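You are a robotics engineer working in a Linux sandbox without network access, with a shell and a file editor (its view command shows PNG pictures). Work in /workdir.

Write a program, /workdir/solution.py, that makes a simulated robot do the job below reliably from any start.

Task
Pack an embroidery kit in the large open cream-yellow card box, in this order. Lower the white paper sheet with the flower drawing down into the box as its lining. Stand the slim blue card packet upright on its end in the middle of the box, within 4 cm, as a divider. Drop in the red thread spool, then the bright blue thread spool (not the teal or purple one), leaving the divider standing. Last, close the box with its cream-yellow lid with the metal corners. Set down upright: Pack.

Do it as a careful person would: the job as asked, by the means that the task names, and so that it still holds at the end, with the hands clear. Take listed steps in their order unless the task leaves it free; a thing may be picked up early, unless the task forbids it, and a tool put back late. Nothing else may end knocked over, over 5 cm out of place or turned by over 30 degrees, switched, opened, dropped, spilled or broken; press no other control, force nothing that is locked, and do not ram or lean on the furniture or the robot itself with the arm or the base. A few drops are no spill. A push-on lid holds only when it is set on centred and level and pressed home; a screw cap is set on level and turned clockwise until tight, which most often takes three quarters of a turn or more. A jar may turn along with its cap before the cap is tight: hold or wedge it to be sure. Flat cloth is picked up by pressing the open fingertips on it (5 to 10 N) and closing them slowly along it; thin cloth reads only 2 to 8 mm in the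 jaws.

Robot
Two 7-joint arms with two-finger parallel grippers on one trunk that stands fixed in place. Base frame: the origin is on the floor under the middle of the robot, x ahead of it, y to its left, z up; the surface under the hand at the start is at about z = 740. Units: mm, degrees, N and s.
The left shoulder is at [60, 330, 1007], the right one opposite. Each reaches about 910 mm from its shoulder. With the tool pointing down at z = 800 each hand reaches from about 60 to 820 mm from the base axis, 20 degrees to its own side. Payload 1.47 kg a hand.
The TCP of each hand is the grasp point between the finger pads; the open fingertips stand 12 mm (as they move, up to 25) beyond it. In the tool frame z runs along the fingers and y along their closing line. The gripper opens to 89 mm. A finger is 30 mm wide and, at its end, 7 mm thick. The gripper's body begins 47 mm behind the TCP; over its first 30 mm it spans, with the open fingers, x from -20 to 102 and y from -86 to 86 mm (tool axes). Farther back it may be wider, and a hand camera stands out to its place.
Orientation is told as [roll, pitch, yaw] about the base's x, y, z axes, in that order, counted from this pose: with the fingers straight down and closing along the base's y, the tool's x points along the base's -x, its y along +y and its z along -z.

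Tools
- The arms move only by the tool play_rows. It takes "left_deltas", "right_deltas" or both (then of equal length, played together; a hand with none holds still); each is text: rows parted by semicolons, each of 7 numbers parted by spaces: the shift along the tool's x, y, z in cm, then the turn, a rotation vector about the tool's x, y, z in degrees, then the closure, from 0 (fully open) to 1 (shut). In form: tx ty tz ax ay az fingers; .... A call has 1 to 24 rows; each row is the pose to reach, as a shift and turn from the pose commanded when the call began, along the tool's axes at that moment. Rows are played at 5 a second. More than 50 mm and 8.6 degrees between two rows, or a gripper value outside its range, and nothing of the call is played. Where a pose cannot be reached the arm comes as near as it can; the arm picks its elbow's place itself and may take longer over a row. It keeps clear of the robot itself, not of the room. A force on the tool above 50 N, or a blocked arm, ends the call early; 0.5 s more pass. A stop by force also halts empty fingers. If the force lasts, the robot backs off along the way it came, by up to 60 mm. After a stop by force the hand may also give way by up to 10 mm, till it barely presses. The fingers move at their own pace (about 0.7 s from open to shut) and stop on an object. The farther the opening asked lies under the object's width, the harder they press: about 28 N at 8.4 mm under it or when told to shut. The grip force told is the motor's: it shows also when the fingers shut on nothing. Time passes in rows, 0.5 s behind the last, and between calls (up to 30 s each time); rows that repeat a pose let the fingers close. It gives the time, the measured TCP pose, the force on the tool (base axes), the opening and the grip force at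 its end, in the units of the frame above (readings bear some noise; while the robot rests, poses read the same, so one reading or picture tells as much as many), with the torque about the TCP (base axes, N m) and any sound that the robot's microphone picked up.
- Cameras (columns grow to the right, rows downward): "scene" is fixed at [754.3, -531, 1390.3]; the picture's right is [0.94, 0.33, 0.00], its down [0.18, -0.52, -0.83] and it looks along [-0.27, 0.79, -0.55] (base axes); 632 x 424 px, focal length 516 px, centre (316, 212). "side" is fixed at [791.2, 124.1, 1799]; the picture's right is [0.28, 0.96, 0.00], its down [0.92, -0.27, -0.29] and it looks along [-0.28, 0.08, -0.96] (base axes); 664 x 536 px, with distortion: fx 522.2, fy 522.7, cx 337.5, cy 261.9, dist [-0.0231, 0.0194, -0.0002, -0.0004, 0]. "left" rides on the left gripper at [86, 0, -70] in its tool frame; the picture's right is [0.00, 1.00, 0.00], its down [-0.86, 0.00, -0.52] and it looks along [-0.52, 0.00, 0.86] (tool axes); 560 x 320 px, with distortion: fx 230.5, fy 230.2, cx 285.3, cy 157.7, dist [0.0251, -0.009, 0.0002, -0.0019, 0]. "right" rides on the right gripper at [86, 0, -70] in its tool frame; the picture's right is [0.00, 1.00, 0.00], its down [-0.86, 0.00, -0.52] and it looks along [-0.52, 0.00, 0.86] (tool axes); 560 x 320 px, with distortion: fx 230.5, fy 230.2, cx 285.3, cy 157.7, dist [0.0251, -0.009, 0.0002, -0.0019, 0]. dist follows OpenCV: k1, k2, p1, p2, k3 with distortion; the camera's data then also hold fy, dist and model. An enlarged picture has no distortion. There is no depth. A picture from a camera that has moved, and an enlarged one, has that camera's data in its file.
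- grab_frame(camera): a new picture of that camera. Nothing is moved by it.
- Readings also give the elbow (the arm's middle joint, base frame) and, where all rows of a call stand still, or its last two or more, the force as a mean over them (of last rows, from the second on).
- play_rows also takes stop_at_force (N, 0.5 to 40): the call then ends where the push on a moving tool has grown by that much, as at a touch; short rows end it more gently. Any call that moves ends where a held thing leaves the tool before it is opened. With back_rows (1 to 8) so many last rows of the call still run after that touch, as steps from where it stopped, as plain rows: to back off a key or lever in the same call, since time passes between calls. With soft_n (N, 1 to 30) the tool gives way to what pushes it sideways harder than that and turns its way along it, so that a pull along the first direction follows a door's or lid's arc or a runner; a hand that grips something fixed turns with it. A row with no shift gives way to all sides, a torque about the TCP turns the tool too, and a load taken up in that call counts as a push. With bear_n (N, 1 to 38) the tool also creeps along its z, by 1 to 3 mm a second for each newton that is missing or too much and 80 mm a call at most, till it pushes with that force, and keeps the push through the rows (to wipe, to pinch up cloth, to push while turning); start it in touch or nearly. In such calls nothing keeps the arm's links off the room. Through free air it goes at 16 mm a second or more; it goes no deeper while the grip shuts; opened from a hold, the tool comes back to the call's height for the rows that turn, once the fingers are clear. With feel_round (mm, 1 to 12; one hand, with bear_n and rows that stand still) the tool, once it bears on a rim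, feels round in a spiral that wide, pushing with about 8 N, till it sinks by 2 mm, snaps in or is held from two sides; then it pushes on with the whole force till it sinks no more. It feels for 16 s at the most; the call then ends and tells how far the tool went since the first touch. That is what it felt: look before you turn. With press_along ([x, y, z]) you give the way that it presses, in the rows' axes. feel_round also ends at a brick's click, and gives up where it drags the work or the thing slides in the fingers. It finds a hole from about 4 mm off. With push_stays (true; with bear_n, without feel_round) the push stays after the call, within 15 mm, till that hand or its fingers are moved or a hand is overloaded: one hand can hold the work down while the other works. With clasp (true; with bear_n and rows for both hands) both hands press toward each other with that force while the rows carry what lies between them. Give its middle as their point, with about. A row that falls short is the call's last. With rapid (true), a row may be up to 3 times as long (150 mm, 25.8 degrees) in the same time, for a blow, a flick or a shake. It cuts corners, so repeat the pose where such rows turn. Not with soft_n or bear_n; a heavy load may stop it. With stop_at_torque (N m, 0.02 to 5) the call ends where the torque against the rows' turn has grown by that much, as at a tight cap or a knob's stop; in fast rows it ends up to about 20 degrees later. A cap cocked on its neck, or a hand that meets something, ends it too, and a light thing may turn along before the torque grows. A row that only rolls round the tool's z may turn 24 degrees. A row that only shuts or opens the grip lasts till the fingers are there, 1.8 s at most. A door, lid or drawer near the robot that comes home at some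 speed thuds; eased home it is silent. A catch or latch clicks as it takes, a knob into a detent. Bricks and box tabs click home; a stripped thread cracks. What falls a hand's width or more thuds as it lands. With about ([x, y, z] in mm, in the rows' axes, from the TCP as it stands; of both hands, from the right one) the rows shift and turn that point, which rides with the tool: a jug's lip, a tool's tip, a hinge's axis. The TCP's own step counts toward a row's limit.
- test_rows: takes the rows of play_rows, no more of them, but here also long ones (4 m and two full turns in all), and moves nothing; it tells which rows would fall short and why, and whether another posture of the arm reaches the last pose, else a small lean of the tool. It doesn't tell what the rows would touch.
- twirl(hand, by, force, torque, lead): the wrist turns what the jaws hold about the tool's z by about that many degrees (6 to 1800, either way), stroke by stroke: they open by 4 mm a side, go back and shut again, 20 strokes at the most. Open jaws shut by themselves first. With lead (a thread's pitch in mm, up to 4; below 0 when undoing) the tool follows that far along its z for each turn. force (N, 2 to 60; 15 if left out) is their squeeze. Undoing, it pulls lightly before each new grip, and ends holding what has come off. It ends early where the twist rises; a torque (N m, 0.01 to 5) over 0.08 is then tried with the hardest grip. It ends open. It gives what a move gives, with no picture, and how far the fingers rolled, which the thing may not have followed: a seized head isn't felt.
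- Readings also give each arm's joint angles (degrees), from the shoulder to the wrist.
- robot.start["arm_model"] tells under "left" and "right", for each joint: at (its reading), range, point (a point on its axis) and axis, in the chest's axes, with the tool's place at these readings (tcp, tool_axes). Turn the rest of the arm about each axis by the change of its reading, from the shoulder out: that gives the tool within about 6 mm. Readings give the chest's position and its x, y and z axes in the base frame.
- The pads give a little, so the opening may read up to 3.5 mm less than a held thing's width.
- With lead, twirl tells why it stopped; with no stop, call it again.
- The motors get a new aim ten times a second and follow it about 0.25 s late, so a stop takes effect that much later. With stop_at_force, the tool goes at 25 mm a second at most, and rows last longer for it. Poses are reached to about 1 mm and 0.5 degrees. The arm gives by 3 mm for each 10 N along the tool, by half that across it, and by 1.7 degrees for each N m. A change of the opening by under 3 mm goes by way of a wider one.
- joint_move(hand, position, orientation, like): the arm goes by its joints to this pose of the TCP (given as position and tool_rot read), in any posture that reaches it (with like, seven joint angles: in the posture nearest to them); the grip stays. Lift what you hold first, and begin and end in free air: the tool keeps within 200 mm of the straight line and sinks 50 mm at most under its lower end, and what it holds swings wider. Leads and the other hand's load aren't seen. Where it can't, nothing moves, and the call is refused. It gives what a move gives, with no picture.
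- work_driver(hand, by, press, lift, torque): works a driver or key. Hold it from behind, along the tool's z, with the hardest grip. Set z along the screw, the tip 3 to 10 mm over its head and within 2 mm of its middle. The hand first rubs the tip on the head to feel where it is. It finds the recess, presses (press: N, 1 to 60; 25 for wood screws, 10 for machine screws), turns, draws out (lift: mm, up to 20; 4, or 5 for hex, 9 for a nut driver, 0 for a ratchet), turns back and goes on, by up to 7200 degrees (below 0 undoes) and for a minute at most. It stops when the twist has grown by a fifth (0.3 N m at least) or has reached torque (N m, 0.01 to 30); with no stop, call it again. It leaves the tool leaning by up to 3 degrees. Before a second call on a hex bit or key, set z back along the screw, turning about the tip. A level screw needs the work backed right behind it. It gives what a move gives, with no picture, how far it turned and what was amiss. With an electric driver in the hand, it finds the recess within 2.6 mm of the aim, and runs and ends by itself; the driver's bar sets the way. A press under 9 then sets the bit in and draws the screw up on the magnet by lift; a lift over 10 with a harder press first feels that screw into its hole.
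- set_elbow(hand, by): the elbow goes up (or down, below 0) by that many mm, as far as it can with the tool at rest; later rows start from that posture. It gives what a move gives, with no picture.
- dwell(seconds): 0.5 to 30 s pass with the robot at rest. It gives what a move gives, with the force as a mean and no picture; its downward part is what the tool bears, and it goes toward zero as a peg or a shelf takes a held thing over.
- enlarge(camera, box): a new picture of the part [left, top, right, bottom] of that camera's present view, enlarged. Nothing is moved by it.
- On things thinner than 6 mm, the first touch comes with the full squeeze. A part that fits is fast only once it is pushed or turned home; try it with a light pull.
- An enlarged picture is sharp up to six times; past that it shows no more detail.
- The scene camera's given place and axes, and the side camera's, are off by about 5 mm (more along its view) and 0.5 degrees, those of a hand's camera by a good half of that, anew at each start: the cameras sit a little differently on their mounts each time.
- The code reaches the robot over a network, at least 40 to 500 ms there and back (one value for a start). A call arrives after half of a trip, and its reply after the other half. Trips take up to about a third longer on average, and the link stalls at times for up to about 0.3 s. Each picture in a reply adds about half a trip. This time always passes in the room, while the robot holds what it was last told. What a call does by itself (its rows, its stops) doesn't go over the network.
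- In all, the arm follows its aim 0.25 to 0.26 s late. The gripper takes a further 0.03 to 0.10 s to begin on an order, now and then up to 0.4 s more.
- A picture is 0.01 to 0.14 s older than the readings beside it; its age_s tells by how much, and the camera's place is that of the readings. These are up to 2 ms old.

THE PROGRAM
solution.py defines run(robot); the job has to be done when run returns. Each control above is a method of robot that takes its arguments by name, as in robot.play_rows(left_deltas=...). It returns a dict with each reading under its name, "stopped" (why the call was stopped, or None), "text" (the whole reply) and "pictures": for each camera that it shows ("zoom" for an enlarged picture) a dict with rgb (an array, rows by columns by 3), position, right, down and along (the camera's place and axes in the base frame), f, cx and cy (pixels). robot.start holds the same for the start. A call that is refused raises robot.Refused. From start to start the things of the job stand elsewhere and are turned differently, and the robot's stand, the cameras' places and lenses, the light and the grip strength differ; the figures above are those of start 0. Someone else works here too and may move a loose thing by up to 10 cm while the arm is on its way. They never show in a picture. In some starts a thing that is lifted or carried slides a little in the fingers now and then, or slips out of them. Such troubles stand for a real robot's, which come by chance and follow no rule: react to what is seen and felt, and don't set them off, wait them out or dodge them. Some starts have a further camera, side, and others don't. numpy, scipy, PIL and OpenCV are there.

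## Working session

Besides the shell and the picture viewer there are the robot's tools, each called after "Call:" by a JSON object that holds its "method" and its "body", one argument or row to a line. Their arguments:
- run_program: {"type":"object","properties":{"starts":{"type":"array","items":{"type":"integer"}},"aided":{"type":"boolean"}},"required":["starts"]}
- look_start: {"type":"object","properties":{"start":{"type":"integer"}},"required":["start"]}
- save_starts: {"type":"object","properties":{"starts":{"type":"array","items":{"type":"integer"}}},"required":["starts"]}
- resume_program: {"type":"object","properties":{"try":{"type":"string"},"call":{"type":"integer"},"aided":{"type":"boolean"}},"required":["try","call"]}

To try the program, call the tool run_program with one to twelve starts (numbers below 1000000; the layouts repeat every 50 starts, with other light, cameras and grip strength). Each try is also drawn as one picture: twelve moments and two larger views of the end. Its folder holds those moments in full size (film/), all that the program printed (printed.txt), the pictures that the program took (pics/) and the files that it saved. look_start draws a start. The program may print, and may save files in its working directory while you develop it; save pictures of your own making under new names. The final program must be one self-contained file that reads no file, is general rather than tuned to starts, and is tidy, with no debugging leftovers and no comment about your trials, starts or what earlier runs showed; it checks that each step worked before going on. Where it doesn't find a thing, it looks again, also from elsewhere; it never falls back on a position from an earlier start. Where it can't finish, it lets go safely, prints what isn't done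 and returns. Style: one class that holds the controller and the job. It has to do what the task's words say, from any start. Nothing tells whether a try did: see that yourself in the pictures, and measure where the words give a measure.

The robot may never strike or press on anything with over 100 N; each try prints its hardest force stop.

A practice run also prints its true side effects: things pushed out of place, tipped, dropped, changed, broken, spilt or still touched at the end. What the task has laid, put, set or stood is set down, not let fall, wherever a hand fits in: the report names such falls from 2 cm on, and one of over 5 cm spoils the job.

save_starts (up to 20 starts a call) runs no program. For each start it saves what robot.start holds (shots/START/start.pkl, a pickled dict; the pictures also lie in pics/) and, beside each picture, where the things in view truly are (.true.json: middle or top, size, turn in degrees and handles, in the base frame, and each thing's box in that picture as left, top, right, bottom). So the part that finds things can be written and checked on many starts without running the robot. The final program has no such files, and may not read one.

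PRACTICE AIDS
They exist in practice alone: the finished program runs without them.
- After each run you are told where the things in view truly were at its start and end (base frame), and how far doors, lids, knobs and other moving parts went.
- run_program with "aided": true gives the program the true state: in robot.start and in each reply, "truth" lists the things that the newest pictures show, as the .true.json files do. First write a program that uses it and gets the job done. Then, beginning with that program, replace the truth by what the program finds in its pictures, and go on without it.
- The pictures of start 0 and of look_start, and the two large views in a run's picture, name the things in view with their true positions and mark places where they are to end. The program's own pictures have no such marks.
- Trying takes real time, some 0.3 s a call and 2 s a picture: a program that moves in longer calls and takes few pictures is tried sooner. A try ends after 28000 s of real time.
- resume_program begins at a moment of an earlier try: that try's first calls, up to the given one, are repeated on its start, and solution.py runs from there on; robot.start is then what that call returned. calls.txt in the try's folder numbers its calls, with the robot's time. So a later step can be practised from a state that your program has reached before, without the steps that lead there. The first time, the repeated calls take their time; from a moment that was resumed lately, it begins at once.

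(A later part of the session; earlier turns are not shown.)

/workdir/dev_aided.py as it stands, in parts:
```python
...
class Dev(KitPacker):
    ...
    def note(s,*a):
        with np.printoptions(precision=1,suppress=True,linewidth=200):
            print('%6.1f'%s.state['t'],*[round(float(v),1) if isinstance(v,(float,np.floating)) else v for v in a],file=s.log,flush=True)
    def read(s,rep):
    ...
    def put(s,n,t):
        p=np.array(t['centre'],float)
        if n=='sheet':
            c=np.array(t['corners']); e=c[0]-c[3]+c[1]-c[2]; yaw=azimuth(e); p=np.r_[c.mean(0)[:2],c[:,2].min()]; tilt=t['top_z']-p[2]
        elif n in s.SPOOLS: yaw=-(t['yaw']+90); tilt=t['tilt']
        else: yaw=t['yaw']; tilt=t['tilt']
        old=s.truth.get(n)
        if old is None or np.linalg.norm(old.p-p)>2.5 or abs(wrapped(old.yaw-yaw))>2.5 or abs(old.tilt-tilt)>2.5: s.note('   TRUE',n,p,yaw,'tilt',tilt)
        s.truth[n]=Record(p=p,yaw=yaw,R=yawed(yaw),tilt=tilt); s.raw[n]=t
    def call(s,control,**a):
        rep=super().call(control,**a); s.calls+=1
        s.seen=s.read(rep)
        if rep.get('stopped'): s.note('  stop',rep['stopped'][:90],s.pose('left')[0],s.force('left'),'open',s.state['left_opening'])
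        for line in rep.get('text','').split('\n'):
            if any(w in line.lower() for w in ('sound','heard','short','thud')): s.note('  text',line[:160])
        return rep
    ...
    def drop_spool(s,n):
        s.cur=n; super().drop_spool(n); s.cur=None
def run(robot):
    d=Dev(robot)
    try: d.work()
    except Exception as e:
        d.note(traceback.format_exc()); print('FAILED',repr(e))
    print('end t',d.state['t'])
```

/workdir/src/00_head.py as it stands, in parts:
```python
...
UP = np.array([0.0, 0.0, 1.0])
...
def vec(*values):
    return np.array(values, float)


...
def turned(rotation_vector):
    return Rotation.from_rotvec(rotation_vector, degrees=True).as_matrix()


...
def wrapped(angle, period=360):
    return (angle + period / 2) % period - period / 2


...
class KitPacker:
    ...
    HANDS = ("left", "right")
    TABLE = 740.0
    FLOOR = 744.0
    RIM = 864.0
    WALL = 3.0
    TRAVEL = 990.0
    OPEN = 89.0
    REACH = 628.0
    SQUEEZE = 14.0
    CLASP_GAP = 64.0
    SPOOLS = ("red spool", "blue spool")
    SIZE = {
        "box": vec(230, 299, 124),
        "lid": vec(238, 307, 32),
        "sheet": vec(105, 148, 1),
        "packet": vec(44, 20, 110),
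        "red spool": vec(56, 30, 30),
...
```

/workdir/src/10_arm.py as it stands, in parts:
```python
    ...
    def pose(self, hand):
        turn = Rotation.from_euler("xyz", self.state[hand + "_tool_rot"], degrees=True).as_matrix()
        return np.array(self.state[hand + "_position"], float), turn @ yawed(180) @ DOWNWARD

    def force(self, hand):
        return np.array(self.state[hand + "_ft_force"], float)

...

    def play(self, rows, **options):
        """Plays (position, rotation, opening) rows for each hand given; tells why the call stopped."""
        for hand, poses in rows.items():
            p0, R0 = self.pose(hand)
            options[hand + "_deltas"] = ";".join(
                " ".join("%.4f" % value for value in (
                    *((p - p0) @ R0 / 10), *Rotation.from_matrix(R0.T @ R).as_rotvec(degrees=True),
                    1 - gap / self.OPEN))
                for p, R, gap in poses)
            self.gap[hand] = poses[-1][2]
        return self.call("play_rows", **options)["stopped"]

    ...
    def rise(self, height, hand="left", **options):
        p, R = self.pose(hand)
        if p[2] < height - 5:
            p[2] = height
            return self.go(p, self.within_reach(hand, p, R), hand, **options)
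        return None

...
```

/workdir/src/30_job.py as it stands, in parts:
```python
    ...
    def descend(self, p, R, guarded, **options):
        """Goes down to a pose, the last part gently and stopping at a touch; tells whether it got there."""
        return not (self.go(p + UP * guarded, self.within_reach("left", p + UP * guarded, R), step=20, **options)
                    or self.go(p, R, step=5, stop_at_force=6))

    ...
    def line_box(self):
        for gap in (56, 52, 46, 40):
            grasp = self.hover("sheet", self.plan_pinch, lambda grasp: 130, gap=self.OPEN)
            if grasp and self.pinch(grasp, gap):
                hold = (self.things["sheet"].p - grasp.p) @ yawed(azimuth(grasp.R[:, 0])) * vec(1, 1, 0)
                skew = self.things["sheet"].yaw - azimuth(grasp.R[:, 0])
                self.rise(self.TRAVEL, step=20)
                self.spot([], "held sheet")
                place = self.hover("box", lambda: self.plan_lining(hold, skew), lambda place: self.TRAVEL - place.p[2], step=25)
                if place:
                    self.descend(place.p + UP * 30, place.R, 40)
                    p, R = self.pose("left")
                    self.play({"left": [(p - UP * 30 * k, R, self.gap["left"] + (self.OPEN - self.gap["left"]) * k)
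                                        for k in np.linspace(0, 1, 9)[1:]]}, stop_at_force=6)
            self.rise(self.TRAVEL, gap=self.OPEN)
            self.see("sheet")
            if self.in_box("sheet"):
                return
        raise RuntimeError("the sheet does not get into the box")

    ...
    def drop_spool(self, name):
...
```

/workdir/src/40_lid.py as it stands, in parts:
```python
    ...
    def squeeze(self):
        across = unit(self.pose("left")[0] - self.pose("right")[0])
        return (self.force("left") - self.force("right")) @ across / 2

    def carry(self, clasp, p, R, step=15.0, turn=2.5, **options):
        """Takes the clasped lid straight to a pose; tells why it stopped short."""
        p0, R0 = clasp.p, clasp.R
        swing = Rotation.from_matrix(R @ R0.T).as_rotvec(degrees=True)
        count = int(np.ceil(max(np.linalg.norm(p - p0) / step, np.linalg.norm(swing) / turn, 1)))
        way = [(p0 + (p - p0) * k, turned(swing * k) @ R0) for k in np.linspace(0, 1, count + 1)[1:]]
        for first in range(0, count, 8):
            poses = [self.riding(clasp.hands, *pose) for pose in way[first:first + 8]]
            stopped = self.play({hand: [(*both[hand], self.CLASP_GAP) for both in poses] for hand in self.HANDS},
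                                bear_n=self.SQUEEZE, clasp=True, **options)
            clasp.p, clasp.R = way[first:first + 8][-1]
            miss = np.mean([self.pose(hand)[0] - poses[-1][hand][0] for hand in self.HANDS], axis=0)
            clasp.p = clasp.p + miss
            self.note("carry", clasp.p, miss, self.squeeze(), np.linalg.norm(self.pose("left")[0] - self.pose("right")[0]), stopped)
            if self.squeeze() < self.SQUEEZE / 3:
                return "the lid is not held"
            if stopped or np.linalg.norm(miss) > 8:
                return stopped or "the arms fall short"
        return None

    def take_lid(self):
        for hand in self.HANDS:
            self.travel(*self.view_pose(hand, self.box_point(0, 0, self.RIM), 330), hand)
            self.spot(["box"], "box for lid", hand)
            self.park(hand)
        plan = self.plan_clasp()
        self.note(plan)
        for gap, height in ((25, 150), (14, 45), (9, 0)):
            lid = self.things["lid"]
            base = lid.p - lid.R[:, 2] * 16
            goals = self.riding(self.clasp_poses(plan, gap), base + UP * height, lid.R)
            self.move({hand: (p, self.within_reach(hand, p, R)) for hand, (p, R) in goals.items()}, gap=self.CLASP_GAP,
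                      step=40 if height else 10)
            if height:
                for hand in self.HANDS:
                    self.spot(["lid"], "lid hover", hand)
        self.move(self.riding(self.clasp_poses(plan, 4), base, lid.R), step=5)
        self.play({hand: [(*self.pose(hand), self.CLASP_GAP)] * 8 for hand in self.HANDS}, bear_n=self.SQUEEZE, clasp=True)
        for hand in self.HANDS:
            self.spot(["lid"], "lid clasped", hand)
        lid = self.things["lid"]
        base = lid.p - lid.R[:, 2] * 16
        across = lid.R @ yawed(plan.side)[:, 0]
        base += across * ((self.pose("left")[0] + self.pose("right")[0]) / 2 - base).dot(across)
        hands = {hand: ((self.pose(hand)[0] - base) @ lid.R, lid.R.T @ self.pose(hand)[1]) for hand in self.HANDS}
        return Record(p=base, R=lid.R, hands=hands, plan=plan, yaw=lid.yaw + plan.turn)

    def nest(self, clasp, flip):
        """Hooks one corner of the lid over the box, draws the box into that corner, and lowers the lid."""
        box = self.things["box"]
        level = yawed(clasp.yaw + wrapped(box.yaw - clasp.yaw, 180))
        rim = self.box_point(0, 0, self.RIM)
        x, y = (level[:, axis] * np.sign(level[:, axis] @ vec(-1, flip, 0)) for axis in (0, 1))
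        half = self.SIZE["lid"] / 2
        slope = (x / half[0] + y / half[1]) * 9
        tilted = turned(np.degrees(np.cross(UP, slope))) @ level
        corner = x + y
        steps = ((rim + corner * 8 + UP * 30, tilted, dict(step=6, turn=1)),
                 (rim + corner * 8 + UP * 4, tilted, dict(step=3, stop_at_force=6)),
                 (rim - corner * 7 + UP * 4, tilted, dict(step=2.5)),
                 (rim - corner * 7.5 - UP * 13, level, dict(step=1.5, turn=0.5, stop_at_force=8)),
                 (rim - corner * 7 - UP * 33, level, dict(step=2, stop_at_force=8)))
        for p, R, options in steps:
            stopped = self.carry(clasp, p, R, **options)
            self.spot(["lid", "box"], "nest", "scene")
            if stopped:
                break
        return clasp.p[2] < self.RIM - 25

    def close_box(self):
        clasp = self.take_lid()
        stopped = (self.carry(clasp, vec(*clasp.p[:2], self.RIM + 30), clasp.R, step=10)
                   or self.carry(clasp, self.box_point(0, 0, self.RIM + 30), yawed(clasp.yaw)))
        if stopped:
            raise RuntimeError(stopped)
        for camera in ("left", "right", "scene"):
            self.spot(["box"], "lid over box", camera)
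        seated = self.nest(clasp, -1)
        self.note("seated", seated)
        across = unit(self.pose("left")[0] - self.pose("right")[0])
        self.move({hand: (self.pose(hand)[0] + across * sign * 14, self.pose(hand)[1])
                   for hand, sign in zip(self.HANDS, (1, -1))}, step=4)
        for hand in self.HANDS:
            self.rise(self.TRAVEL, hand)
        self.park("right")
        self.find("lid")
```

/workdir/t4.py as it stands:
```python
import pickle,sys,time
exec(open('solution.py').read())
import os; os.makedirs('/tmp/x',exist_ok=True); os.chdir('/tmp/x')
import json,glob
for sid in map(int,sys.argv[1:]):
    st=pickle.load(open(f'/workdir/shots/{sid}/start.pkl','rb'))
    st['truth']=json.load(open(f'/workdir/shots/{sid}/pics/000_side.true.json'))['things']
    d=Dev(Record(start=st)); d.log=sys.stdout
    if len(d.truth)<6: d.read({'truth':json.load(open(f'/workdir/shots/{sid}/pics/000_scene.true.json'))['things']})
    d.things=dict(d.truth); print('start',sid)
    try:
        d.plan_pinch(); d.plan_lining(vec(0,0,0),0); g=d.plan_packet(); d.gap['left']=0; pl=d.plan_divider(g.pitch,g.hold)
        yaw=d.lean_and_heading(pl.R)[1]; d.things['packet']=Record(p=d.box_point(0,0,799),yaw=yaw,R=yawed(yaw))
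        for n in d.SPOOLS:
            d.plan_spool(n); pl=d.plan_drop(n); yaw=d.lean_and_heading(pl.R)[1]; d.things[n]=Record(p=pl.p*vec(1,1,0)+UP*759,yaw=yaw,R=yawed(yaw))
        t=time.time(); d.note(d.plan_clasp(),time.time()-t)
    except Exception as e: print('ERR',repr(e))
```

View /workdir/m.png

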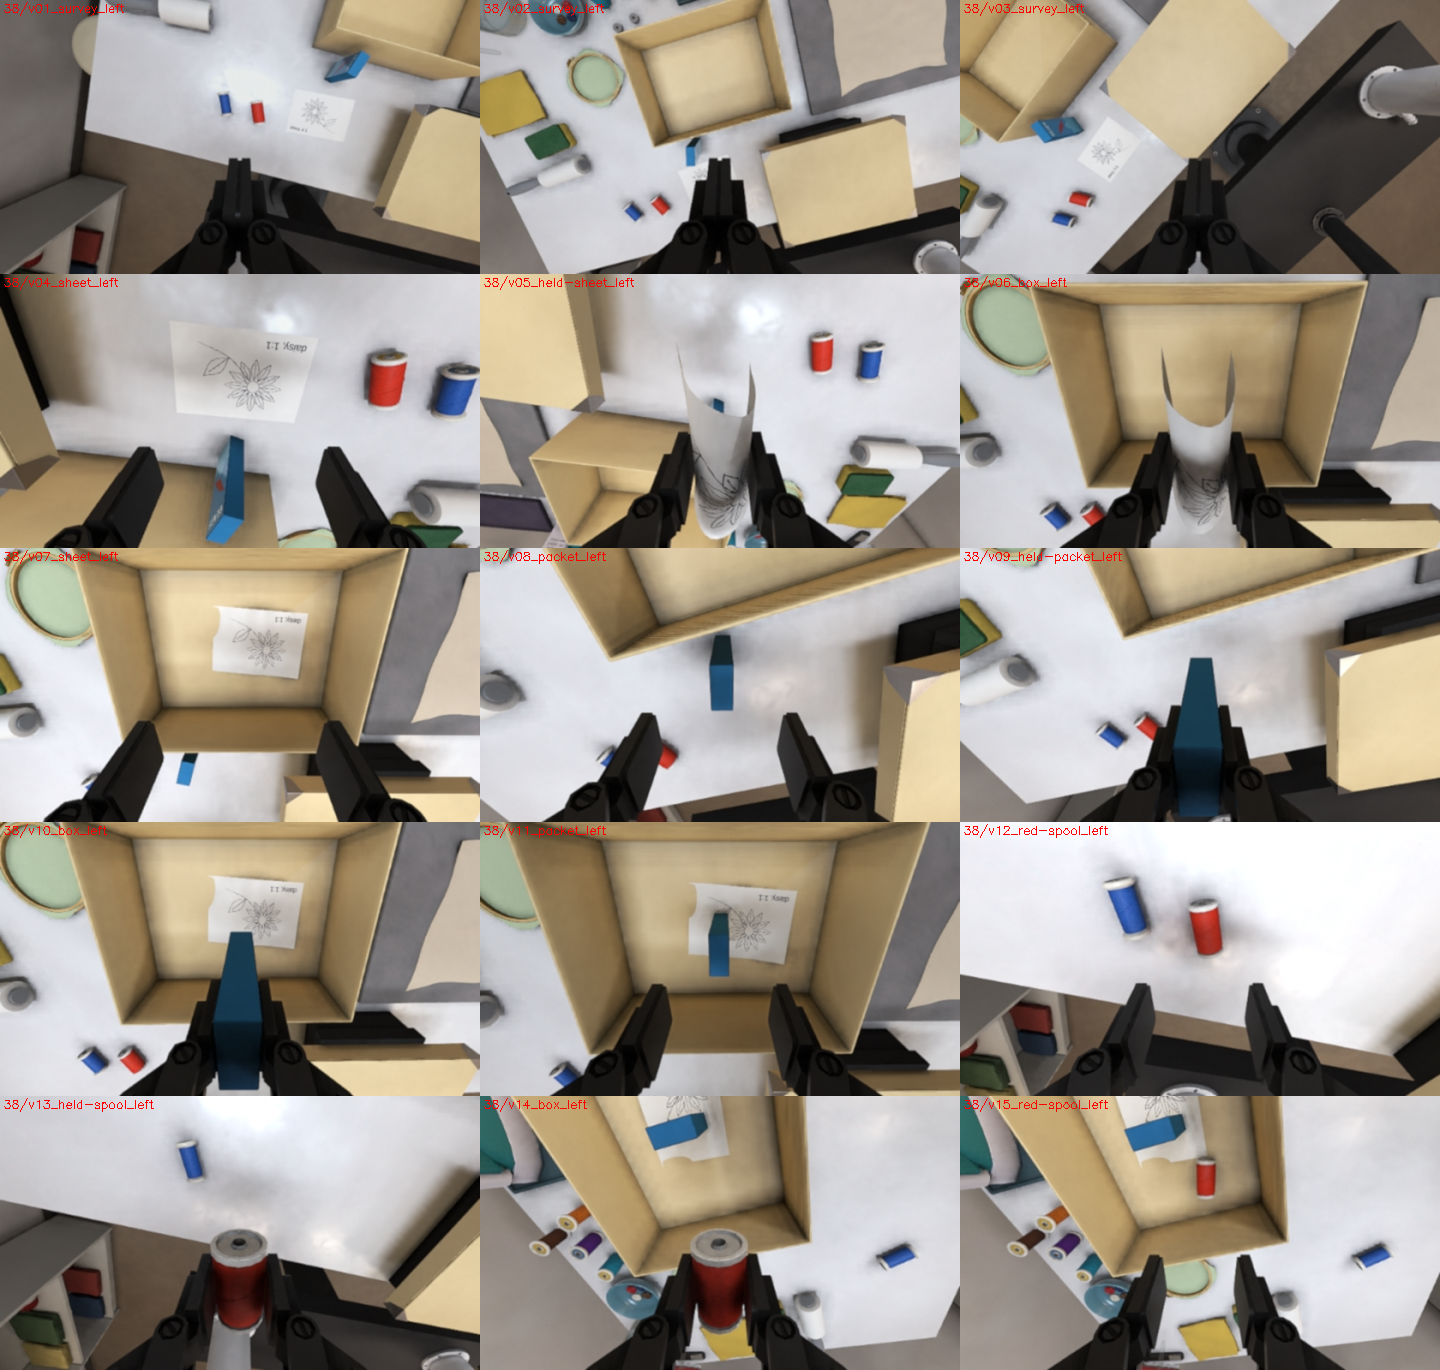

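```bash
cd /workdir && cat > ed.py <<'EOF'
def sub(f,a,b,n=1):
    f=f if '/' in f or f.startswith('dev') else 'src/'+f
    s=open(f).read(); assert a in s,(f,a); open(f,'w').write(s.replace(a,b) if n==0 else s.replace(a,b,n))
def between(f,a,b,new):
    f=f if '/' in f or f.startswith('dev') else 'src/'+f
    s=open(f).read(); i=s.index(a); j=s.index(b,i+1) if b else len(s); open(f,'w').write(s[:i]+new+s[j:])
EOF
python3 - <<'EOF'
from ed import *
sub('10_arm.py','''    def play(self, rows, **options):
        """Plays (position, rotation, opening) rows for each hand given; tells why the call stopped."""
        for hand, poses in rows.items():
            p0, R0 = self.pose(hand)
''','''    def play(self, rows, pivot=None, **options):
        """Plays (position, rotation, opening) rows for each hand given; tells why the call stopped.

        With a pivot, the positions are those of that point, which rides with both hands.
        """
        if pivot is not None:
            p, R = self.pose("right")
            options["about"] = [float(value) for value in (pivot - p) @ R]
        for hand, poses in rows.items():
            p0, R0 = self.pose(hand)
            p0 = p0 if pivot is None else pivot
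''')
between('40_lid.py','    def carry(','    def take_lid','''    def hand_marks(self):
        return np.vstack([p + 60 * np.vstack([R.T, -R.T]) for p, R in map(self.pose, self.HANDS)])

    def clasped_lid(self, clasp):
        """The lid's pose, from where the hands that clasp it are now."""
        marks = self.hand_marks()
        middle, held = marks.mean(axis=0), clasp.marks.mean(axis=0)
        R = Rotation.align_vectors(marks - middle, clasp.marks - held)[0].as_matrix()
        return middle - R @ held, R

    def carry(self, clasp, p, R, step=15.0, turn=2.0, **options):
        """Takes the clasped lid straight to a pose; tells why it stopped short."""
        while True:
            p0, R0 = self.clasped_lid(clasp)
            swing = Rotation.from_matrix(R @ R0.T).as_rotvec(degrees=True)
            count = int(np.ceil(max(np.linalg.norm(p - p0) / step, np.linalg.norm(swing) / turn, 1)))
            parts = np.linspace(0, 1, count + 1)[1:11]
            rows = {hand: [(p0 + (p - p0) * k, turned(swing * k) @ self.pose(hand)[1], self.CLASP_GAP) for k in parts]
                    for hand in self.HANDS}
            stopped = self.play(rows, p0, bear_n=self.SQUEEZE, clasp=True, **options)
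            miss = self.clasped_lid(clasp)[0] - rows["left"][-1][0]
            self.note("carry", self.clasped_lid(clasp)[0], miss, self.squeeze(), self.force("left") + self.force("right"), np.linalg.norm(self.pose("left")[0] - self.pose("right")[0]), stopped)
            if self.squeeze() < self.SQUEEZE / 3:
                return "the lid is not held"
            if stopped or np.linalg.norm(miss) > 8 or (count > 10 and np.linalg.norm(miss) > 5 * step):
                return stopped or "the arms fall short"
            if count <= 10:
                return None

''')
between('40_lid.py','        hands = {hand: ((self.pose','    def nest','''        return Record(marks=(self.hand_marks() - base) @ lid.R, yaw=lid.yaw + plan.turn)

''')
sub('40_lid.py','return clasp.p[2] < self.RIM - 25','return self.clasped_lid(clasp)[0][2] < self.RIM - 25')
sub('40_lid.py','''        stopped = (self.carry(clasp, vec(*clasp.p[:2], self.RIM + 30), clasp.R, step=10)''','''        p, R = self.clasped_lid(clasp)
        stopped = (self.carry(clasp, vec(p[0], p[1], self.RIM + 30), R, step=10)''')
sub('00_head.py','SQUEEZE = 14.0','SQUEEZE = 16.0')
between('30_job.py','                    self.descend(place.p + UP * 30','            self.rise(self.TRAVEL, gap','''                    self.descend(place.p + UP * 48, place.R, 30)
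                    p, R = self.pose("left")
                    self.play({"left": [(p - UP * z, R, gap) for z, gap in zip(
                        (0, 2, 6, 12, 18, 24, 30, 36, 42, 48), (41, 47, 52, 57, 62, 67, 72, 78, 84, 89))]}, stop_at_force=8)
''')
sub('dev_aided.py',"abs(wrapped(old.yaw-yaw))>2.5 or","(n not in s.SPOOLS and abs(wrapped(old.yaw-yaw))>2.5) or")
sub('dev_aided.py',"""        s.cur=n; super().drop_spool(n); s.cur=None""","""        s.cur=n; super().drop_spool(n); s.cur=None
    def picture(s,cam):
        p=super().picture(cam)
        if cam=='left':
            keep=s.seen; super().picture('side'); s.seen|=keep
        return p""") if False else None
sub('dev_aided.py',"        if rep.get('stopped'): s.note(","        if rep.get('stopped') and 'as much as was asked' not in rep['stopped'] or rep.get('stopped') and control=='play_rows' and a.get('stop_at_force',0)>3: s.note(")
EOF
cat src/*.py dev_aided.py > solution.py; python3 t4.py 1 | tail -1
```

```text
   0.0 namespace(side=90, offset=40, lean=9, pitch=22, turn=13.0, cost=np.float64(6.032587721060054)) 0.5
```

Call:
{"method": "run_program", "body": {
  "starts": [1,2,3,5,7,10,14,18,23,30,33,39],
  "aided": true
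}}

```text
start 1: the program ran to its end; ended at 243 s after 114 calls; force stops 0; side effects: none; picture: runs/012_start1/film.png
truly, at the start (base frame, mm): pattern sheet middle [480.0, 250.0, 740.0]; cream storage box middle [729.0, 134.0, 802.0], turned 13.0 degrees; bead pack middle [428.0, 536.0, 795.0], turned 161.0 degrees; cream storage box top [729.0, 134.0, 744.0], turned 13.0 degrees; thread spool middle [450.0, 400.0, 755.0], turned -105.0 degrees; thread spool middle [450.0, 480.0, 755.0], turned -105.0 degrees; cream storage box lid middle [430.0, -50.0, 835.0], turned 0.0 degrees; archive box lid middle [430.0, -50.0, 806.0], turned 0.0 degrees; archive box middle [430.0, -50.0, 778.0], turned 0.0 degrees
truly, at the end (base frame, mm): pattern sheet middle [713.0, 137.0, 746.0]; cream storage box middle [728.0, 134.0, 802.0], turned 12.0 degrees; bead pack middle [729.0, 132.0, 800.0], turned -167.0 degrees; cream storage box top [728.0, 134.0, 744.0], turned 12.0 degrees; thread spool middle [673.0, 234.0, 760.0], turned -149.0 degrees; thread spool middle [742.0, 221.0, 760.0], turned -153.0 degrees; cream storage box lid middle [724.0, 132.0, 866.0], turned 13.0 degrees; lint roller middle [610.0, 660.0, 766.0], turned -85.0 degrees
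truly, parts that move: teal iron dial turns from 0 (shut) to 270 (open) degrees: 0 at the start, 0 to 0 on the way, 0 at the end
end t 243.0

start 2: the program ran to its end; ended at 276 s after 122 calls; force stops 0; side effects: none; picture: runs/012_start2/film.png
truly, at the start (base frame, mm): pattern sheet middle [480.0, 200.0, 740.0]; cream storage box middle [741.0, 58.0, 802.0], turned -1.0 degrees; bead pack middle [493.0, 566.0, 795.0], turned 110.0 degrees; cream storage box top [741.0, 58.0, 744.0], turned -1.0 degrees; thread spool middle [450.0, 350.0, 755.0], turned -105.0 degrees; thread spool middle [450.0, 430.0, 755.0], turned -105.0 degrees; cream storage box lid middle [430.0, -100.0, 835.0], turned 0.0 degrees; archive box lid middle [430.0, -100.0, 806.0], turned 0.0 degrees; archive box middle [430.0, -100.0, 778.0], turned 0.0 degrees
truly, at the end (base frame, mm): pattern sheet middle [762.0, 64.0, 744.0]; cream storage box middle [749.0, 65.0, 802.0], turned 0.0 degrees; bead pack middle [752.0, 65.0, 799.0], turned 1.0 degrees; cream storage box top [749.0, 65.0, 744.0], turned 0.0 degrees; thread spool middle [719.0, 148.0, 759.0], turned -18.0 degrees; thread spool middle [782.0, 121.0, 759.0], turned 0.0 degrees; cream storage box lid middle [749.0, 66.0, 852.0], turned 0.0 degrees; lint roller middle [610.0, 610.0, 766.0], turned -85.0 degrees
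truly, parts that move: teal iron dial turns from 0 (shut) to 270 (open) degrees: 0 at the start, 0 to 0 on the way, 0 at the end
end t 275.5

start 3: the program ran to its end; ended at 231 s after 122 calls; force stops 0; side effects: none; picture: runs/012_start3/film.png
truly, at the start (base frame, mm): pattern sheet middle [430.0, 300.0, 740.0]; cream storage box middle [694.0, 172.0, 802.0], turned -6.0 degrees; bead pack middle [317.0, 538.0, 795.0], turned 60.0 degrees; cream storage box top [694.0, 172.0, 744.0], turned -6.0 degrees; thread spool middle [400.0, 450.0, 755.0], turned -105.0 degrees; thread spool middle [400.0, 530.0, 755.0], turned -105.0 degrees; cream storage box lid middle [380.0, 0.0, 835.0], turned 0.0 degrees; archive box lid middle [380.0, 0.0, 806.0], turned 0.0 degrees; archive box middle [380.0, 0.0, 778.0], turned 0.0 degrees
truly, at the end (base frame, mm): pattern sheet middle [716.0, 181.0, 745.0]; cream storage box middle [702.0, 178.0, 802.0], turned -6.0 degrees; bead pack middle [700.0, 176.0, 799.0], turned -6.0 degrees; cream storage box top [702.0, 178.0, 744.0], turned -6.0 degrees; thread spool middle [712.0, 276.0, 759.0], turned -8.0 degrees; thread spool middle [689.0, 77.0, 760.0], turned -8.0 degrees; cream storage box lid middle [701.0, 179.0, 852.0], turned -6.0 degrees; lint roller middle [560.0, 710.0, 766.0], turned -85.0 degrees
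truly, parts that move: teal iron dial turns from 0 (shut) to 270 (open) degrees: 0 at the start, 0 to 0 on the way, 0 at the end
end t 231.0

start 5: the program ran to its end; ended at 220 s after 101 calls; force stops 0; side effects: none; picture: runs/012_start5/film.png
truly, at the start (base frame, mm): pattern sheet middle [480.0, 250.0, 740.0]; cream storage box middle [755.0, 142.0, 802.0], turned -176.0 degrees; bead pack middle [660.0, 473.0, 795.0], turned 117.0 degrees; cream storage box top [755.0, 142.0, 744.0], turned -176.0 degrees; thread spool middle [450.0, 400.0, 755.0], turned -105.0 degrees; thread spool middle [450.0, 480.0, 755.0], turned -105.0 degrees; cream storage box lid middle [430.0, -50.0, 835.0], turned 0.0 degrees; archive box lid middle [430.0, -50.0, 806.0], turned 0.0 degrees; archive box middle [430.0, -50.0, 778.0], turned 0.0 degrees
truly, at the end (base frame, mm): pattern sheet middle [775.0, 124.0, 748.0]; cream storage box middle [750.0, 141.0, 802.0], turned -179.0 degrees; bead pack middle [749.0, 140.0, 799.0], turned 0.0 degrees; cream storage box top [750.0, 141.0, 744.0], turned -179.0 degrees; thread spool middle [721.0, 247.0, 759.0], turned 0.0 degrees; thread spool middle [724.0, 42.0, 760.0], turned -178.0 degrees; cream storage box lid middle [707.0, 116.0, 879.0], turned -1.0 degrees; archive box lid middle [430.0, -50.0, 806.0], turned 0.0 degrees; embroidery hoop middle [823.0, 452.0, 744.0], turned 40.0 degrees; linen square middle [743.0, -273.0, 753.0]; wool pressing mat middle [740.0, -270.0, 746.0], turned -90.0 degrees; archive box middle [430.0, -50.0, 778.0], turned 0.0 degrees; bobbin middle [915.0, 350.0, 746.0], turned -90.0 degrees; bobbin middle [925.0, 305.0, 746.0], turned -90.0 degrees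; thread spool middle [970.0, 250.0, 768.0], turned -90.0 degrees; thread spool middle [975.0, 360.0, 768.0], turned -90.0 degrees
truly, parts that move: teal iron dial turns from 0 (shut) to 270 (open) degrees: 0 at the start, 0 to 0 on the way, 0 at the end
FAILED RuntimeError('the lid is not held')
end t 219.8

start 7: the program ran to its end; ended at 315 s after 176 calls; force stops 0; side effects: none; picture: runs/012_start7/film.png
truly, at the start (base frame, mm): pattern sheet middle [480.0, 250.0, 740.0]; cream storage box middle [740.0, 170.0, 802.0], turned 0.0 degrees; bead pack middle [561.0, 188.0, 795.0], turned -39.0 degrees; cream storage box top [740.0, 170.0, 744.0], turned 0.0 degrees; thread spool middle [450.0, 400.0, 755.0], turned -105.0 degrees; thread spool middle [450.0, 480.0, 755.0], turned -105.0 degrees; cream storage box lid middle [430.0, -50.0, 835.0], turned 0.0 degrees; archive box lid middle [430.0, -50.0, 806.0], turned 0.0 degrees; archive box middle [430.0, -50.0, 778.0], turned 0.0 degrees
truly, at the end (base frame, mm): pattern sheet middle [750.0, 82.0, 752.0]; cream storage box middle [743.0, 167.0, 802.0], turned -2.0 degrees; bead pack middle [743.0, 166.0, 799.0], turned -2.0 degrees; cream storage box top [743.0, 167.0, 744.0], turned -2.0 degrees; thread spool middle [712.0, 271.0, 759.0], turned 13.0 degrees; thread spool middle [702.0, 70.0, 759.0], turned -10.0 degrees; cream storage box lid middle [743.0, 167.0, 851.0], turned -2.0 degrees; lint roller middle [610.0, 660.0, 766.0], turned -85.0 degrees
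truly, parts that move: teal iron dial turns from 0 (shut) to 270 (open) degrees: 0 at the start, 0 to 0 on the way, 0 at the end
end t 314.8

start 10: the program ran to its end; ended at 239 s after 122 calls; force stops 0; side effects: none; picture: runs/012_start10/film.png
truly, at the start (base frame, mm): pattern sheet middle [480.0, 250.0, 740.0]; cream storage box middle [769.0, 189.0, 802.0], turned 180.0 degrees; bead pack middle [600.0, 477.0, 795.0], turned -110.0 degrees; cream storage box top [769.0, 189.0, 744.0], turned 180.0 degrees; thread spool middle [450.0, 400.0, 755.0], turned -105.0 degrees; thread spool middle [450.0, 480.0, 755.0], turned -105.0 degrees; cream storage box lid middle [430.0, -50.0, 835.0], turned 0.0 degrees; archive box lid middle [430.0, -50.0, 806.0], turned 0.0 degrees; archive box middle [430.0, -50.0, 778.0], turned 0.0 degrees
truly, at the end (base frame, mm): pattern sheet middle [775.0, 204.0, 744.0]; cream storage box middle [779.0, 206.0, 802.0], turned -179.0 degrees; bead pack middle [778.0, 205.0, 799.0], turned 1.0 degrees; cream storage box top [779.0, 206.0, 744.0], turned -179.0 degrees; thread spool middle [747.0, 282.0, 759.0], turned -15.0 degrees; thread spool middle [750.0, 105.0, 759.0], turned -179.0 degrees; cream storage box lid middle [780.0, 207.0, 852.0], turned 1.0 degrees; lint roller middle [610.0, 660.0, 766.0], turned -85.0 degrees
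truly, parts that move: teal iron dial turns from 0 (shut) to 270 (open) degrees: 0 at the start, 0 to 0 on the way, 0 at the end
end t 239.0

start 14: the program ran to its end; ended at 232 s after 122 calls; force stops 0; side effects: none; picture: runs/012_start14/film.png
truly, at the start (base frame, mm): pattern sheet middle [430.0, 250.0, 740.0]; cream storage box middle [725.0, 139.0, 802.0], turned 2.0 degrees; bead pack middle [542.0, 355.0, 795.0], turned -104.0 degrees; cream storage box top [725.0, 139.0, 744.0], turned 2.0 degrees; thread spool middle [400.0, 400.0, 755.0], turned -105.0 degrees; thread spool middle [400.0, 480.0, 755.0], turned -105.0 degrees; cream storage box lid middle [380.0, -50.0, 835.0], turned 0.0 degrees; archive box lid middle [380.0, -50.0, 806.0], turned 0.0 degrees; archive box middle [380.0, -50.0, 778.0], turned 0.0 degrees
truly, at the end (base frame, mm): pattern sheet middle [723.0, 155.0, 745.0]; cream storage box middle [731.0, 146.0, 802.0], turned 2.0 degrees; bead pack middle [729.0, 145.0, 800.0], turned 2.0 degrees; cream storage box top [731.0, 146.0, 744.0], turned 2.0 degrees; thread spool middle [704.0, 45.0, 760.0], turned -153.0 degrees; thread spool middle [696.0, 226.0, 759.0], turned -100.0 degrees; cream storage box lid middle [732.0, 146.0, 852.0], turned 2.0 degrees; lint roller middle [560.0, 660.0, 766.0], turned -85.0 degrees
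truly, parts that move: teal iron dial turns from 0 (shut) to 270 (open) degrees: 0 at the start, 0 to 0 on the way, 0 at the end
end t 232.1

start 18: the program ran to its end; ended at 242 s after 125 calls; force stops 0; side effects: none; picture: runs/012_start18/film.png
truly, at the start (base frame, mm): pattern sheet middle [430.0, 300.0, 740.0]; cream storage box middle [697.0, 152.0, 802.0], turned -86.0 degrees; bead pack middle [313.0, 512.0, 795.0], turned -2.0 degrees; cream storage box top [697.0, 152.0, 744.0], turned -86.0 degrees; thread spool middle [400.0, 450.0, 755.0], turned -105.0 degrees; thread spool middle [400.0, 530.0, 755.0], turned -105.0 degrees; cream storage box lid middle [380.0, 0.0, 835.0], turned 0.0 degrees; archive box lid middle [380.0, 0.0, 806.0], turned 0.0 degrees; lint roller middle [560.0, 710.0, 766.0], turned -85.0 degrees; archive box middle [380.0, 0.0, 778.0], turned 0.0 degrees
truly, at the end (base frame, mm): pattern sheet middle [702.0, 164.0, 744.0]; cream storage box middle [705.0, 158.0, 802.0], turned -87.0 degrees; bead pack middle [704.0, 156.0, 799.0], turned 93.0 degrees; cream storage box top [705.0, 158.0, 744.0], turned -87.0 degrees; thread spool middle [803.0, 193.0, 759.0], turned -86.0 degrees; thread spool middle [625.0, 124.0, 759.0], turned 77.0 degrees; cream storage box lid middle [706.0, 159.0, 851.0], turned -87.0 degrees; lint roller middle [560.0, 710.0, 766.0], turned -85.0 degrees
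truly, parts that move: copier power key slides from 0 (shut) to 2 (open) mm: -0 at the start, -0 to -0 on the way, -0 at the end; teal iron dial turns from 0 (shut) to 270 (open) degrees: 0 at the start, 0 to 0 on the way, 0 at the end
end t 242.2

start 23: the program ran to its end; ended at 258 s after 124 calls; force stops 0; side effects: none; picture: runs/012_start23/film.png
truly, at the start (base frame, mm): pattern sheet middle [380.0, 300.0, 740.0]; cream storage box middle [639.0, 251.0, 802.0], turned 88.0 degrees; bead pack middle [302.0, 361.0, 795.0], turned 106.0 degrees; cream storage box top [639.0, 251.0, 744.0], turned 88.0 degrees; thread spool middle [350.0, 450.0, 755.0], turned -105.0 degrees; thread spool middle [350.0, 530.0, 755.0], turned -105.0 degrees; cream storage box lid middle [330.0, 0.0, 835.0], turned 0.0 degrees; archive box lid middle [330.0, 0.0, 806.0], turned 0.0 degrees; archive box middle [330.0, 0.0, 778.0], turned 0.0 degrees
truly, at the end (base frame, mm): pattern sheet middle [640.0, 198.0, 745.0]; cream storage box middle [645.0, 258.0, 802.0], turned 88.0 degrees; bead pack middle [645.0, 256.0, 799.0], turned 88.0 degrees; cream storage box top [645.0, 258.0, 744.0], turned 88.0 degrees; thread spool middle [747.0, 255.0, 759.0], turned 87.0 degrees; thread spool middle [566.0, 288.0, 759.0], turned 103.0 degrees; cream storage box lid middle [645.0, 258.0, 851.0], turned 88.0 degrees; lint roller middle [510.0, 710.0, 766.0], turned -85.0 degrees; order card middle [660.0, -525.0, 740.0], turned -90.0 degrees
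truly, parts that move: teal iron dial turns from 0 (shut) to 270 (open) degrees: 0 at the start, 0 to 0 on the way, 0 at the end
end t 257.5

start 30: the program ran to its end; ended at 58 s after 27 calls; force stops 0; side effects: none; picture: runs/012_start30/film.png
truly, at the start (base frame, mm): pattern sheet middle [430.0, 200.0, 740.0]; cream storage box middle [690.0, 120.0, 802.0], turned 0.0 degrees; bead pack middle [545.0, 195.0, 795.0], turned 89.0 degrees; cream storage box top [690.0, 120.0, 744.0], turned 0.0 degrees; thread spool middle [400.0, 350.0, 755.0], turned -105.0 degrees; thread spool middle [400.0, 430.0, 755.0], turned -105.0 degrees; cream storage box lid middle [380.0, -100.0, 835.0], turned 0.0 degrees; archive box lid middle [380.0, -100.0, 806.0], turned 0.0 degrees; archive box middle [380.0, -100.0, 778.0], turned 0.0 degrees
truly, at the end (base frame, mm): pattern sheet middle [709.0, 118.0, 746.0]; cream storage box middle [690.0, 120.0, 802.0], turned 0.0 degrees; bead pack middle [545.0, 195.0, 795.0], turned 89.0 degrees; cream storage box top [690.0, 120.0, 744.0], turned 0.0 degrees; thread spool middle [400.0, 350.0, 755.0], turned -105.0 degrees; thread spool middle [400.0, 430.0, 755.0], turned -105.0 degrees; cream storage box lid middle [380.0, -100.0, 835.0], turned 0.0 degrees; teal iron dial middle [946.0, 2.0, 830.0], turned to 0.0 degrees (shut 0.0, open 270.0); thread spool middle [920.0, 200.0, 768.0], turned -90.0 degrees; bobbin middle [875.0, 255.0, 746.0], turned -90.0 degrees; teal iron middle [946.0, 2.0, 824.0], turned 82.0 degrees; bobbin middle [865.0, 300.0, 746.0], turned -90.0 degrees; thread spool middle [940.0, 255.0, 768.0], turned -90.0 degrees; thread spool middle [925.0, 310.0,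 768.0], turned -90.0 degrees; teal iron rest middle [945.0, 0.0, 746.0], turned -90.0 degrees; embroidery hoop middle [773.0, 402.0, 744.0], turned 40.0 degrees
truly, parts that move: teal iron dial turns from 0 (shut) to 270 (open) degrees: 0 at the start, 0 to 0 on the way, 0 at the end
FAILED RuntimeError('the hand has no room to grasp the packet')
end t 57.7

start 33: the program ran to its end; ended at 245 s after 126 calls; force stops 0; side effects: none; picture: runs/012_start33/film.png
truly, at the start (base frame, mm): pattern sheet middle [430.0, 250.0, 740.0]; cream storage box middle [690.0, 121.0, 802.0], turned -97.0 degrees; bead pack middle [601.0, 440.0, 795.0], turned 35.0 degrees; cream storage box top [690.0, 121.0, 744.0], turned -97.0 degrees; thread spool middle [400.0, 400.0, 755.0], turned -105.0 degrees; thread spool middle [400.0, 480.0, 755.0], turned -105.0 degrees; cream storage box lid middle [380.0, -50.0, 835.0], turned 0.0 degrees; archive box lid middle [380.0, -50.0, 806.0], turned 0.0 degrees; archive box middle [380.0, -50.0, 778.0], turned 0.0 degrees
truly, at the end (base frame, mm): pattern sheet middle [697.0, 143.0, 744.0]; cream storage box middle [698.0, 128.0, 802.0], turned -97.0 degrees; bead pack middle [696.0, 125.0, 799.0], turned -97.0 degrees; cream storage box top [698.0, 128.0, 744.0], turned -97.0 degrees; thread spool middle [625.0, 170.0, 759.0], turned -9.0 degrees; thread spool middle [802.0, 144.0, 759.0], turned 82.0 degrees; cream storage box lid middle [699.0, 129.0, 851.0], turned 83.0 degrees; lint roller middle [560.0, 660.0, 766.0], turned -85.0 degrees
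truly, parts that move: teal iron dial turns from 0 (shut) to 270 (open) degrees: 0 at the start, 0 to 0 on the way, 0 at the end
end t 244.7

start 39: the program ran to its end; ended at 244 s after 122 calls; force stops 0; side effects: none; picture: runs/012_start39/film.png
truly, at the start (base frame, mm): pattern sheet middle [430.0, 250.0, 740.0]; cream storage box middle [679.0, 150.0, 802.0], turned 162.0 degrees; bead pack middle [652.0, 388.0, 795.0], turned 68.0 degrees; cream storage box top [679.0, 150.0, 744.0], turned 162.0 degrees; thread spool middle [400.0, 400.0, 755.0], turned -105.0 degrees; thread spool middle [400.0, 480.0, 755.0], turned -105.0 degrees; cream storage box lid middle [380.0, -50.0, 835.0], turned 0.0 degrees; archive box lid middle [380.0, -50.0, 806.0], turned 0.0 degrees; lint roller middle [560.0, 660.0, 766.0], turned -85.0 degrees; archive box middle [380.0, -50.0, 778.0], turned 0.0 degrees; sponge middle [650.0, 610.0, 756.0]
truly, at the end (base frame, mm): pattern sheet middle [678.0, 160.0, 744.0]; cream storage box middle [689.0, 154.0, 802.0], turned 162.0 degrees; bead pack middle [690.0, 154.0, 799.0], turned -19.0 degrees; cream storage box top [689.0, 154.0, 744.0], turned 162.0 degrees; thread spool middle [720.0, 250.0, 759.0], turned -19.0 degrees; thread spool middle [627.0, 69.0, 759.0], turned 146.0 degrees; cream storage box lid middle [689.0, 155.0, 851.0], turned -18.0 degrees; lint roller middle [560.0, 660.0, 766.0], turned -85.0 degrees
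truly, parts that move: teal iron dial turns from 0 (shut) to 270 (open) degrees: 0 at the start, 0 to 0 on the way, 0 at the end
end t 244.3
```

```bash
cd /workdir; for s in 1 2 3 5 7 10 14 18 23 30 33 39; do echo == $s; grep -E "stop|text|TRUE box" runs/012_start$s/log.txt | grep -v "^   0.0" | sed 's/the force on the tool changed by as much as was asked; the/FORCE/; s/the commanded pose is now the//' | awk '$1<200 || /stop/' | cut -c1-150; done
```

```text
== 1
 227.3   stop stopped in row 3 (left hand): the held thing left the tool;   [646.3 292.9 922.9] [ 0.  -0.3 -0.1] open 66.9
 227.3 carry [727.9 132.6 893. ] [ 4.9  8.2 -1. ] 0.5 [ 0.3 -1.6 -0.8] 349.3 stopped in row 3 (left hand): the held thing left the tool;  measured one
== 2
 260.4   stop stopped in row 4 (right hand): the held thing left the tool;  [715.4 240.  861.1] [0.2 1.5 0.3] open 63.9
== 3
 218.3   stop stopped in row 4 (right hand): the held thing left the tool;  [695.9 352.6 865.3] [0.5 1.9 0.5] open 63.9
== 5
  50.4    TRUE box [750. 141. 802.] -180.0 tilt 0
 219.8   stop stopped in row 4 (right hand): the held thing left the tool;  [676.3 294.1 920.7] [-0.3  1.2 -1.7] open 63.4
 219.8 carry [708.1 118.  892.5] [-41.9 -23.   -1.5] 0.7 [-2.   1.  -1.9] 352.4 stopped in row 4 (right hand): the held thing left the tool;  measured
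    raise RuntimeError(stopped)
== 7
  93.3   stop stopped in row 6 (left hand): the held thing left the tool;   [478.  234.7 777.6] [-0.8 -0.2  0.9] open 34.4
 139.0    TRUE box [735. 160. 802.] -2.0 tilt 0
 301.1   stop stopped in row 4 (right hand): the held thing left the tool;  [717.  342.6 856.8] [-0.5  0.5 -0.3] open 63.4
== 10
  48.5    TRUE box [772. 200. 802.] -179.0 tilt 0
 224.9   stop stopped in row 4 (left hand): the held thing left the tool;   [735.7 381.9 854.4] [-1.   0.4  0.1] open 63.6
== 14
 218.7   stop stopped in row 4 (left hand): the held thing left the tool;   [699.1 321.7 859.1] [-0.5  1.5 -0.1] open 64.0
== 18
 228.4   stop stopped in row 3 (left hand): FORCE c [668.2 298.  861.9] [0.3 0.8 0. ] open 60.3
 228.4 carry [703.7 160.  833. ] [0.2 0.6 2. ] 0.4 [0.8 0.9 1.2] 280.2 stopped in row 3 (left hand): FORCE commanded pose now lies on the row's line, 
== 23
 244.8   stop stopped in row 3 (right hand): the held thing left the tool;  [650.6 397.2 867.3] [ 0.5  0.5 -0.2] open 63.6
== 30
== 33
 232.3   stop stopped in row 3 (right hand): the held thing left the tool;  [717.6 264.3 868. ] [ 0.1  0.  -0.3] open 63.7
== 39
 230.3   stop stopped in row 3 (right hand): the held thing left the tool;  [719.3 326.5 868.3] [ 1.1  0.8 -0.5] open 64.0
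```

```bash
cd /workdir && for s in 1 5; do echo == $s; grep -E "carry|TRUE (lid|box)|namespace|lid clasped" runs/012_start$s/log.txt | grep -v "^   0.0" | cut -c1-150; done; echo; grep -E "TRUE (sheet|packet)|look" runs/012_start7/log.txt | cut -c1-100 | head -50
```

```text
== 1
 200.5 namespace(side=90, offset=40, lean=9, pitch=22, turn=13.0, cost=np.float64(6.032587721060054))
 214.7 look lid clasped left call 97 [388.5 125.4 848.3] open 63.8 q [ 58 -14 -30 158  27  18 -88]
 214.7 look lid clasped right call 98 [ 388.3 -223.6  851.3] open 64.8 q [  20  -19   -9  162   36   29 -110]
 217.8    TRUE lid [430. -50. 909.] 0.0 tilt 0
 217.8 carry [431.1 -49.6 893.1] [-0.9 -0.5 -0.9] 15.9 [-0.3  1.3 -0.5] 348.9 None
 220.6    TRUE lid [558.  25. 911.] 5.0 tilt 1
 220.6 carry [558.1  25.3 894.8] [ 2.9 -1.6  1.3] 16.2 [-0.3  0.  -1.4] 349.0 None
 223.4    TRUE lid [681. 103. 910.] 11.0 tilt 0
 223.4 carry [681.7 103.5 894.8] [1.5 0.5 0.6] 15.4 [ 0.   0.  -0.7] 349.2 None
 225.0    TRUE lid [729. 134. 909.] 13.0 tilt 1
 225.0 carry [729.3 134.7 893.8] [ 0.3  0.7 -0.2] 17.2 [ 0.2 -0.9 -1.2] 348.5 None
 227.3    TRUE lid [726. 133. 897.] 13.0 tilt 7
 227.3 carry [727.9 132.6 893. ] [ 4.9  8.2 -1. ] 0.5 [ 0.3 -1.6 -0.8] 349.3 stopped in row 3 (left hand): the held thing left the tool; the commanded
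 227.3    TRUE lid [724. 132. 866.] 13.0 tilt 7
== 5
  50.4    TRUE box [750. 141. 802.] -180.0 tilt 0
 196.8 namespace(side=90, offset=30, lean=5, pitch=30, turn=0.0, cost=np.float64(2.031235658537571))
 209.8 look lid clasped left call 96 [400.9 126.4 847.2] open 64.9 q [  70  -12  -47  153   44   25 -108]
 209.8 look lid clasped right call 97 [ 400.8 -225.7  846.9] open 64.8 q [  33  -14  -28  156   41   35 -120]
 212.9    TRUE lid [431. -50. 910.] 0.0 tilt 0
 212.9 carry [431.9 -49.4 893.9] [-0.1  0.2 -0.1] 15.8 [ 0.1 -0.3 -1.3] 352.3 None
 215.6    TRUE lid [559.  27. 910.] 0.0 tilt 0
 215.6 carry [559.8  27.2 893.8] [ 0.6  0.5 -0.1] 14.9 [-1.   0.4 -0.9] 352.3 None
 218.4    TRUE lid [686. 102. 911.] 0.0 tilt 0
 218.4 carry [686.6 101.9 894.8] [ 0.  -1.1  0.8] 16.1 [ 0.9  1.3 -1.5] 351.9 None
 219.8    TRUE lid [709. 117. 883.] 0.0 tilt 6
 219.8 carry [708.1 118.  892.5] [-41.9 -23.   -1.5] 0.7 [-2.   1.  -1.9] 352.4 stopped in row 4 (right hand): the held thing left the tool; the comma

   0.0    TRUE sheet [480.  249.8 740. ] 4.1 tilt 1.0
   0.0    TRUE packet [561. 188. 795.] -39.0 tilt 0
  11.8 look survey left call 4 [ 415.2  426.1 1133.5] open 0.0 q [-12 -38  -2 130  -2  67   1]
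  14.4 look survey left call 6 [ 630.   165.5 1174.8] open 0.0 q [ 3  9 15 80 -3 71  2]
  17.1 look survey left call 8 [ 340.9   22.5 1159.9] open 0.0 q [ 16 -30  23 118  16  70 -13]
  20.6 look sheet left call 11 [480.3 250.2 883.6] open 89.0 q [ -4  -1  15 133   0  48  15]
  29.0    TRUE sheet [481. 248. 740.] 5.5 tilt 19.0
  31.7    TRUE sheet [477.2 243.5 740. ] 3.8 tilt 25.0
  34.0 look held sheet left call 19 [480.9 252.8 987.9] open 34.0 q [ -4  -9  13 123   2  66  13]
  37.2 look box left call 21 [741.4 169.8 991.4] open 34.0 q [  7  42  13  56 -12  74  18]
  46.2 look sheet left call 26 [742.3 169.5 990.4] open 88.6 q [  7  42  13  56 -12  73  18]
  51.1 look sheet left call 29 [477.5 245.5 882.9] open 88.6 q [ -2  -2  14 134   1  48  15]
  56.0    TRUE sheet [478.2 242.8 740. ] 3.6 tilt 18.0
  60.4    TRUE sheet [483.  234.5 740. ] 0.5 tilt 23.0
  63.1    TRUE sheet [479.2 234.2 740. ] 3.0 tilt 27.0
  65.3 look held sheet left call 37 [479.4 243.7 989.8] open 29.6 q [ -1  -9  12 123   2  66  14]
  68.5 look box left call 39 [739.  168.8 988.8] open 29.6 q [  8  42  12  57 -11  73  18]
  78.6 look sheet left call 44 [740.7 170.6 991.4] open 88.5 q [  7  42  12  57 -11  73  18]
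  82.0 look sheet left call 47 [478.3 233.  884.1] open 88.5 q [  0  -1  13 132   1  49  16]
  86.9    TRUE sheet [479.5 233.8 740. ] 3.0 tilt 24.0
  91.5    TRUE sheet [477.  224.2 740. ] 91.7 tilt 42.0
  93.3    TRUE sheet [480.5 221.5 740. ] 3.9 tilt 26.0
  96.1 look held sheet left call 55 [478.9 233.2 988.7] open 24.3 q [  0  -9  12 123   2  66  14]
  99.3 look box left call 57 [741.3 170.7 988. ] open 24.3 q [  8  42  11  56 -10  73  18]
 108.3 look sheet left call 62 [740.4 170.8 990.3] open 88.8 q [ 9 42 10 57 -9 72 17]
 112.4 look sheet left call 65 [480.7 222.5 887.7] open 88.8 q [  4  -1  10 132   0  49  24]
 123.1    TRUE sheet [483.  216.8 740. ] -0.8 tilt 37.0
 125.9    TRUE sheet [481.5 205.  786. ] 7.4 tilt 68.0
 128.1    TRUE sheet [481.2 205.2 935. ] 7.1 tilt 68.0
 128.1 look held sheet left call 73 [480.8 222.  990.3] open 16.8 q [  1  -8  12 122   2  66  23]
 131.3    TRUE sheet [744.8 152.2 938. ] 89.0 tilt 58.0
 131.3 look box left call 75 [740.1 168.5 988.5] open 16.8 q [  8  42  11  56 -11  73  18]
 133.8    TRUE sheet [745.  155.5 805. ] 88.7 tilt 59.0
 135.8    TRUE sheet [745.2 153.5 773. ] 88.4 tilt 58.0
 139.0    TRUE sheet [742.   78.2 745. ] 79.9 tilt 28.0
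 140.9 look sheet left call 80 [739.7 169.9 991.3] open 89.1 q [  8  41  10  57 -10  72  17]
 143.9 look packet left call 83 [562.2 188.1 923.6] open 69.9 q [ -7   7  22 119   2  45 -26]
 154.2    TRUE packet [561. 189. 952.] -40.0 tilt 1
 154.2 look held packet left call 89 [561.  188.3 990.4] open 19.4 q [ -6   2  21 113   4  56 -27]
 156.5    TRUE packet [740. 168. 955.] 0.0 tilt 0
 156.5 look box left call 91 [740.  167.7 992.3] open 19.4 q [  8  42  12  56 -11  73  18]
 158.4    TRUE packet [735. 162. 839.] -2.0 tilt 0
 160.2    TRUE packet [737. 161. 811.] -2.0 tilt 0
 162.9    TRUE packet [735. 159. 799.] -2.0 tilt 0
 168.9 look packet left call 98 [734.1 158.3 950.9] open 60.1 q [  6  41  14  65 -12  66  18]
 174.1 look red spool left call 102 [447.6 401.  879. ] open 56.0 q [-13  -7   3 140   0  47   4]
 183.8 look held spool left call 108 [448.2 399.7 988.5] open 29.8 q [-12 -15   2 129   1  66   4]
 192.1 look box left call 110 [712.3 256.  992.6] open 29.8 q [  8  44   8  50 -19  89 118]
 208.7 look red spool left call 116 [706.3 254.1 988.3] open 42.0 q [  9  42   6  53 -18  88 118]
 213.4 look blue spool left call 119 [449.  480.3 877.1] open 56.0 q [-20  -3  -1 136   0  47  -6]
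```

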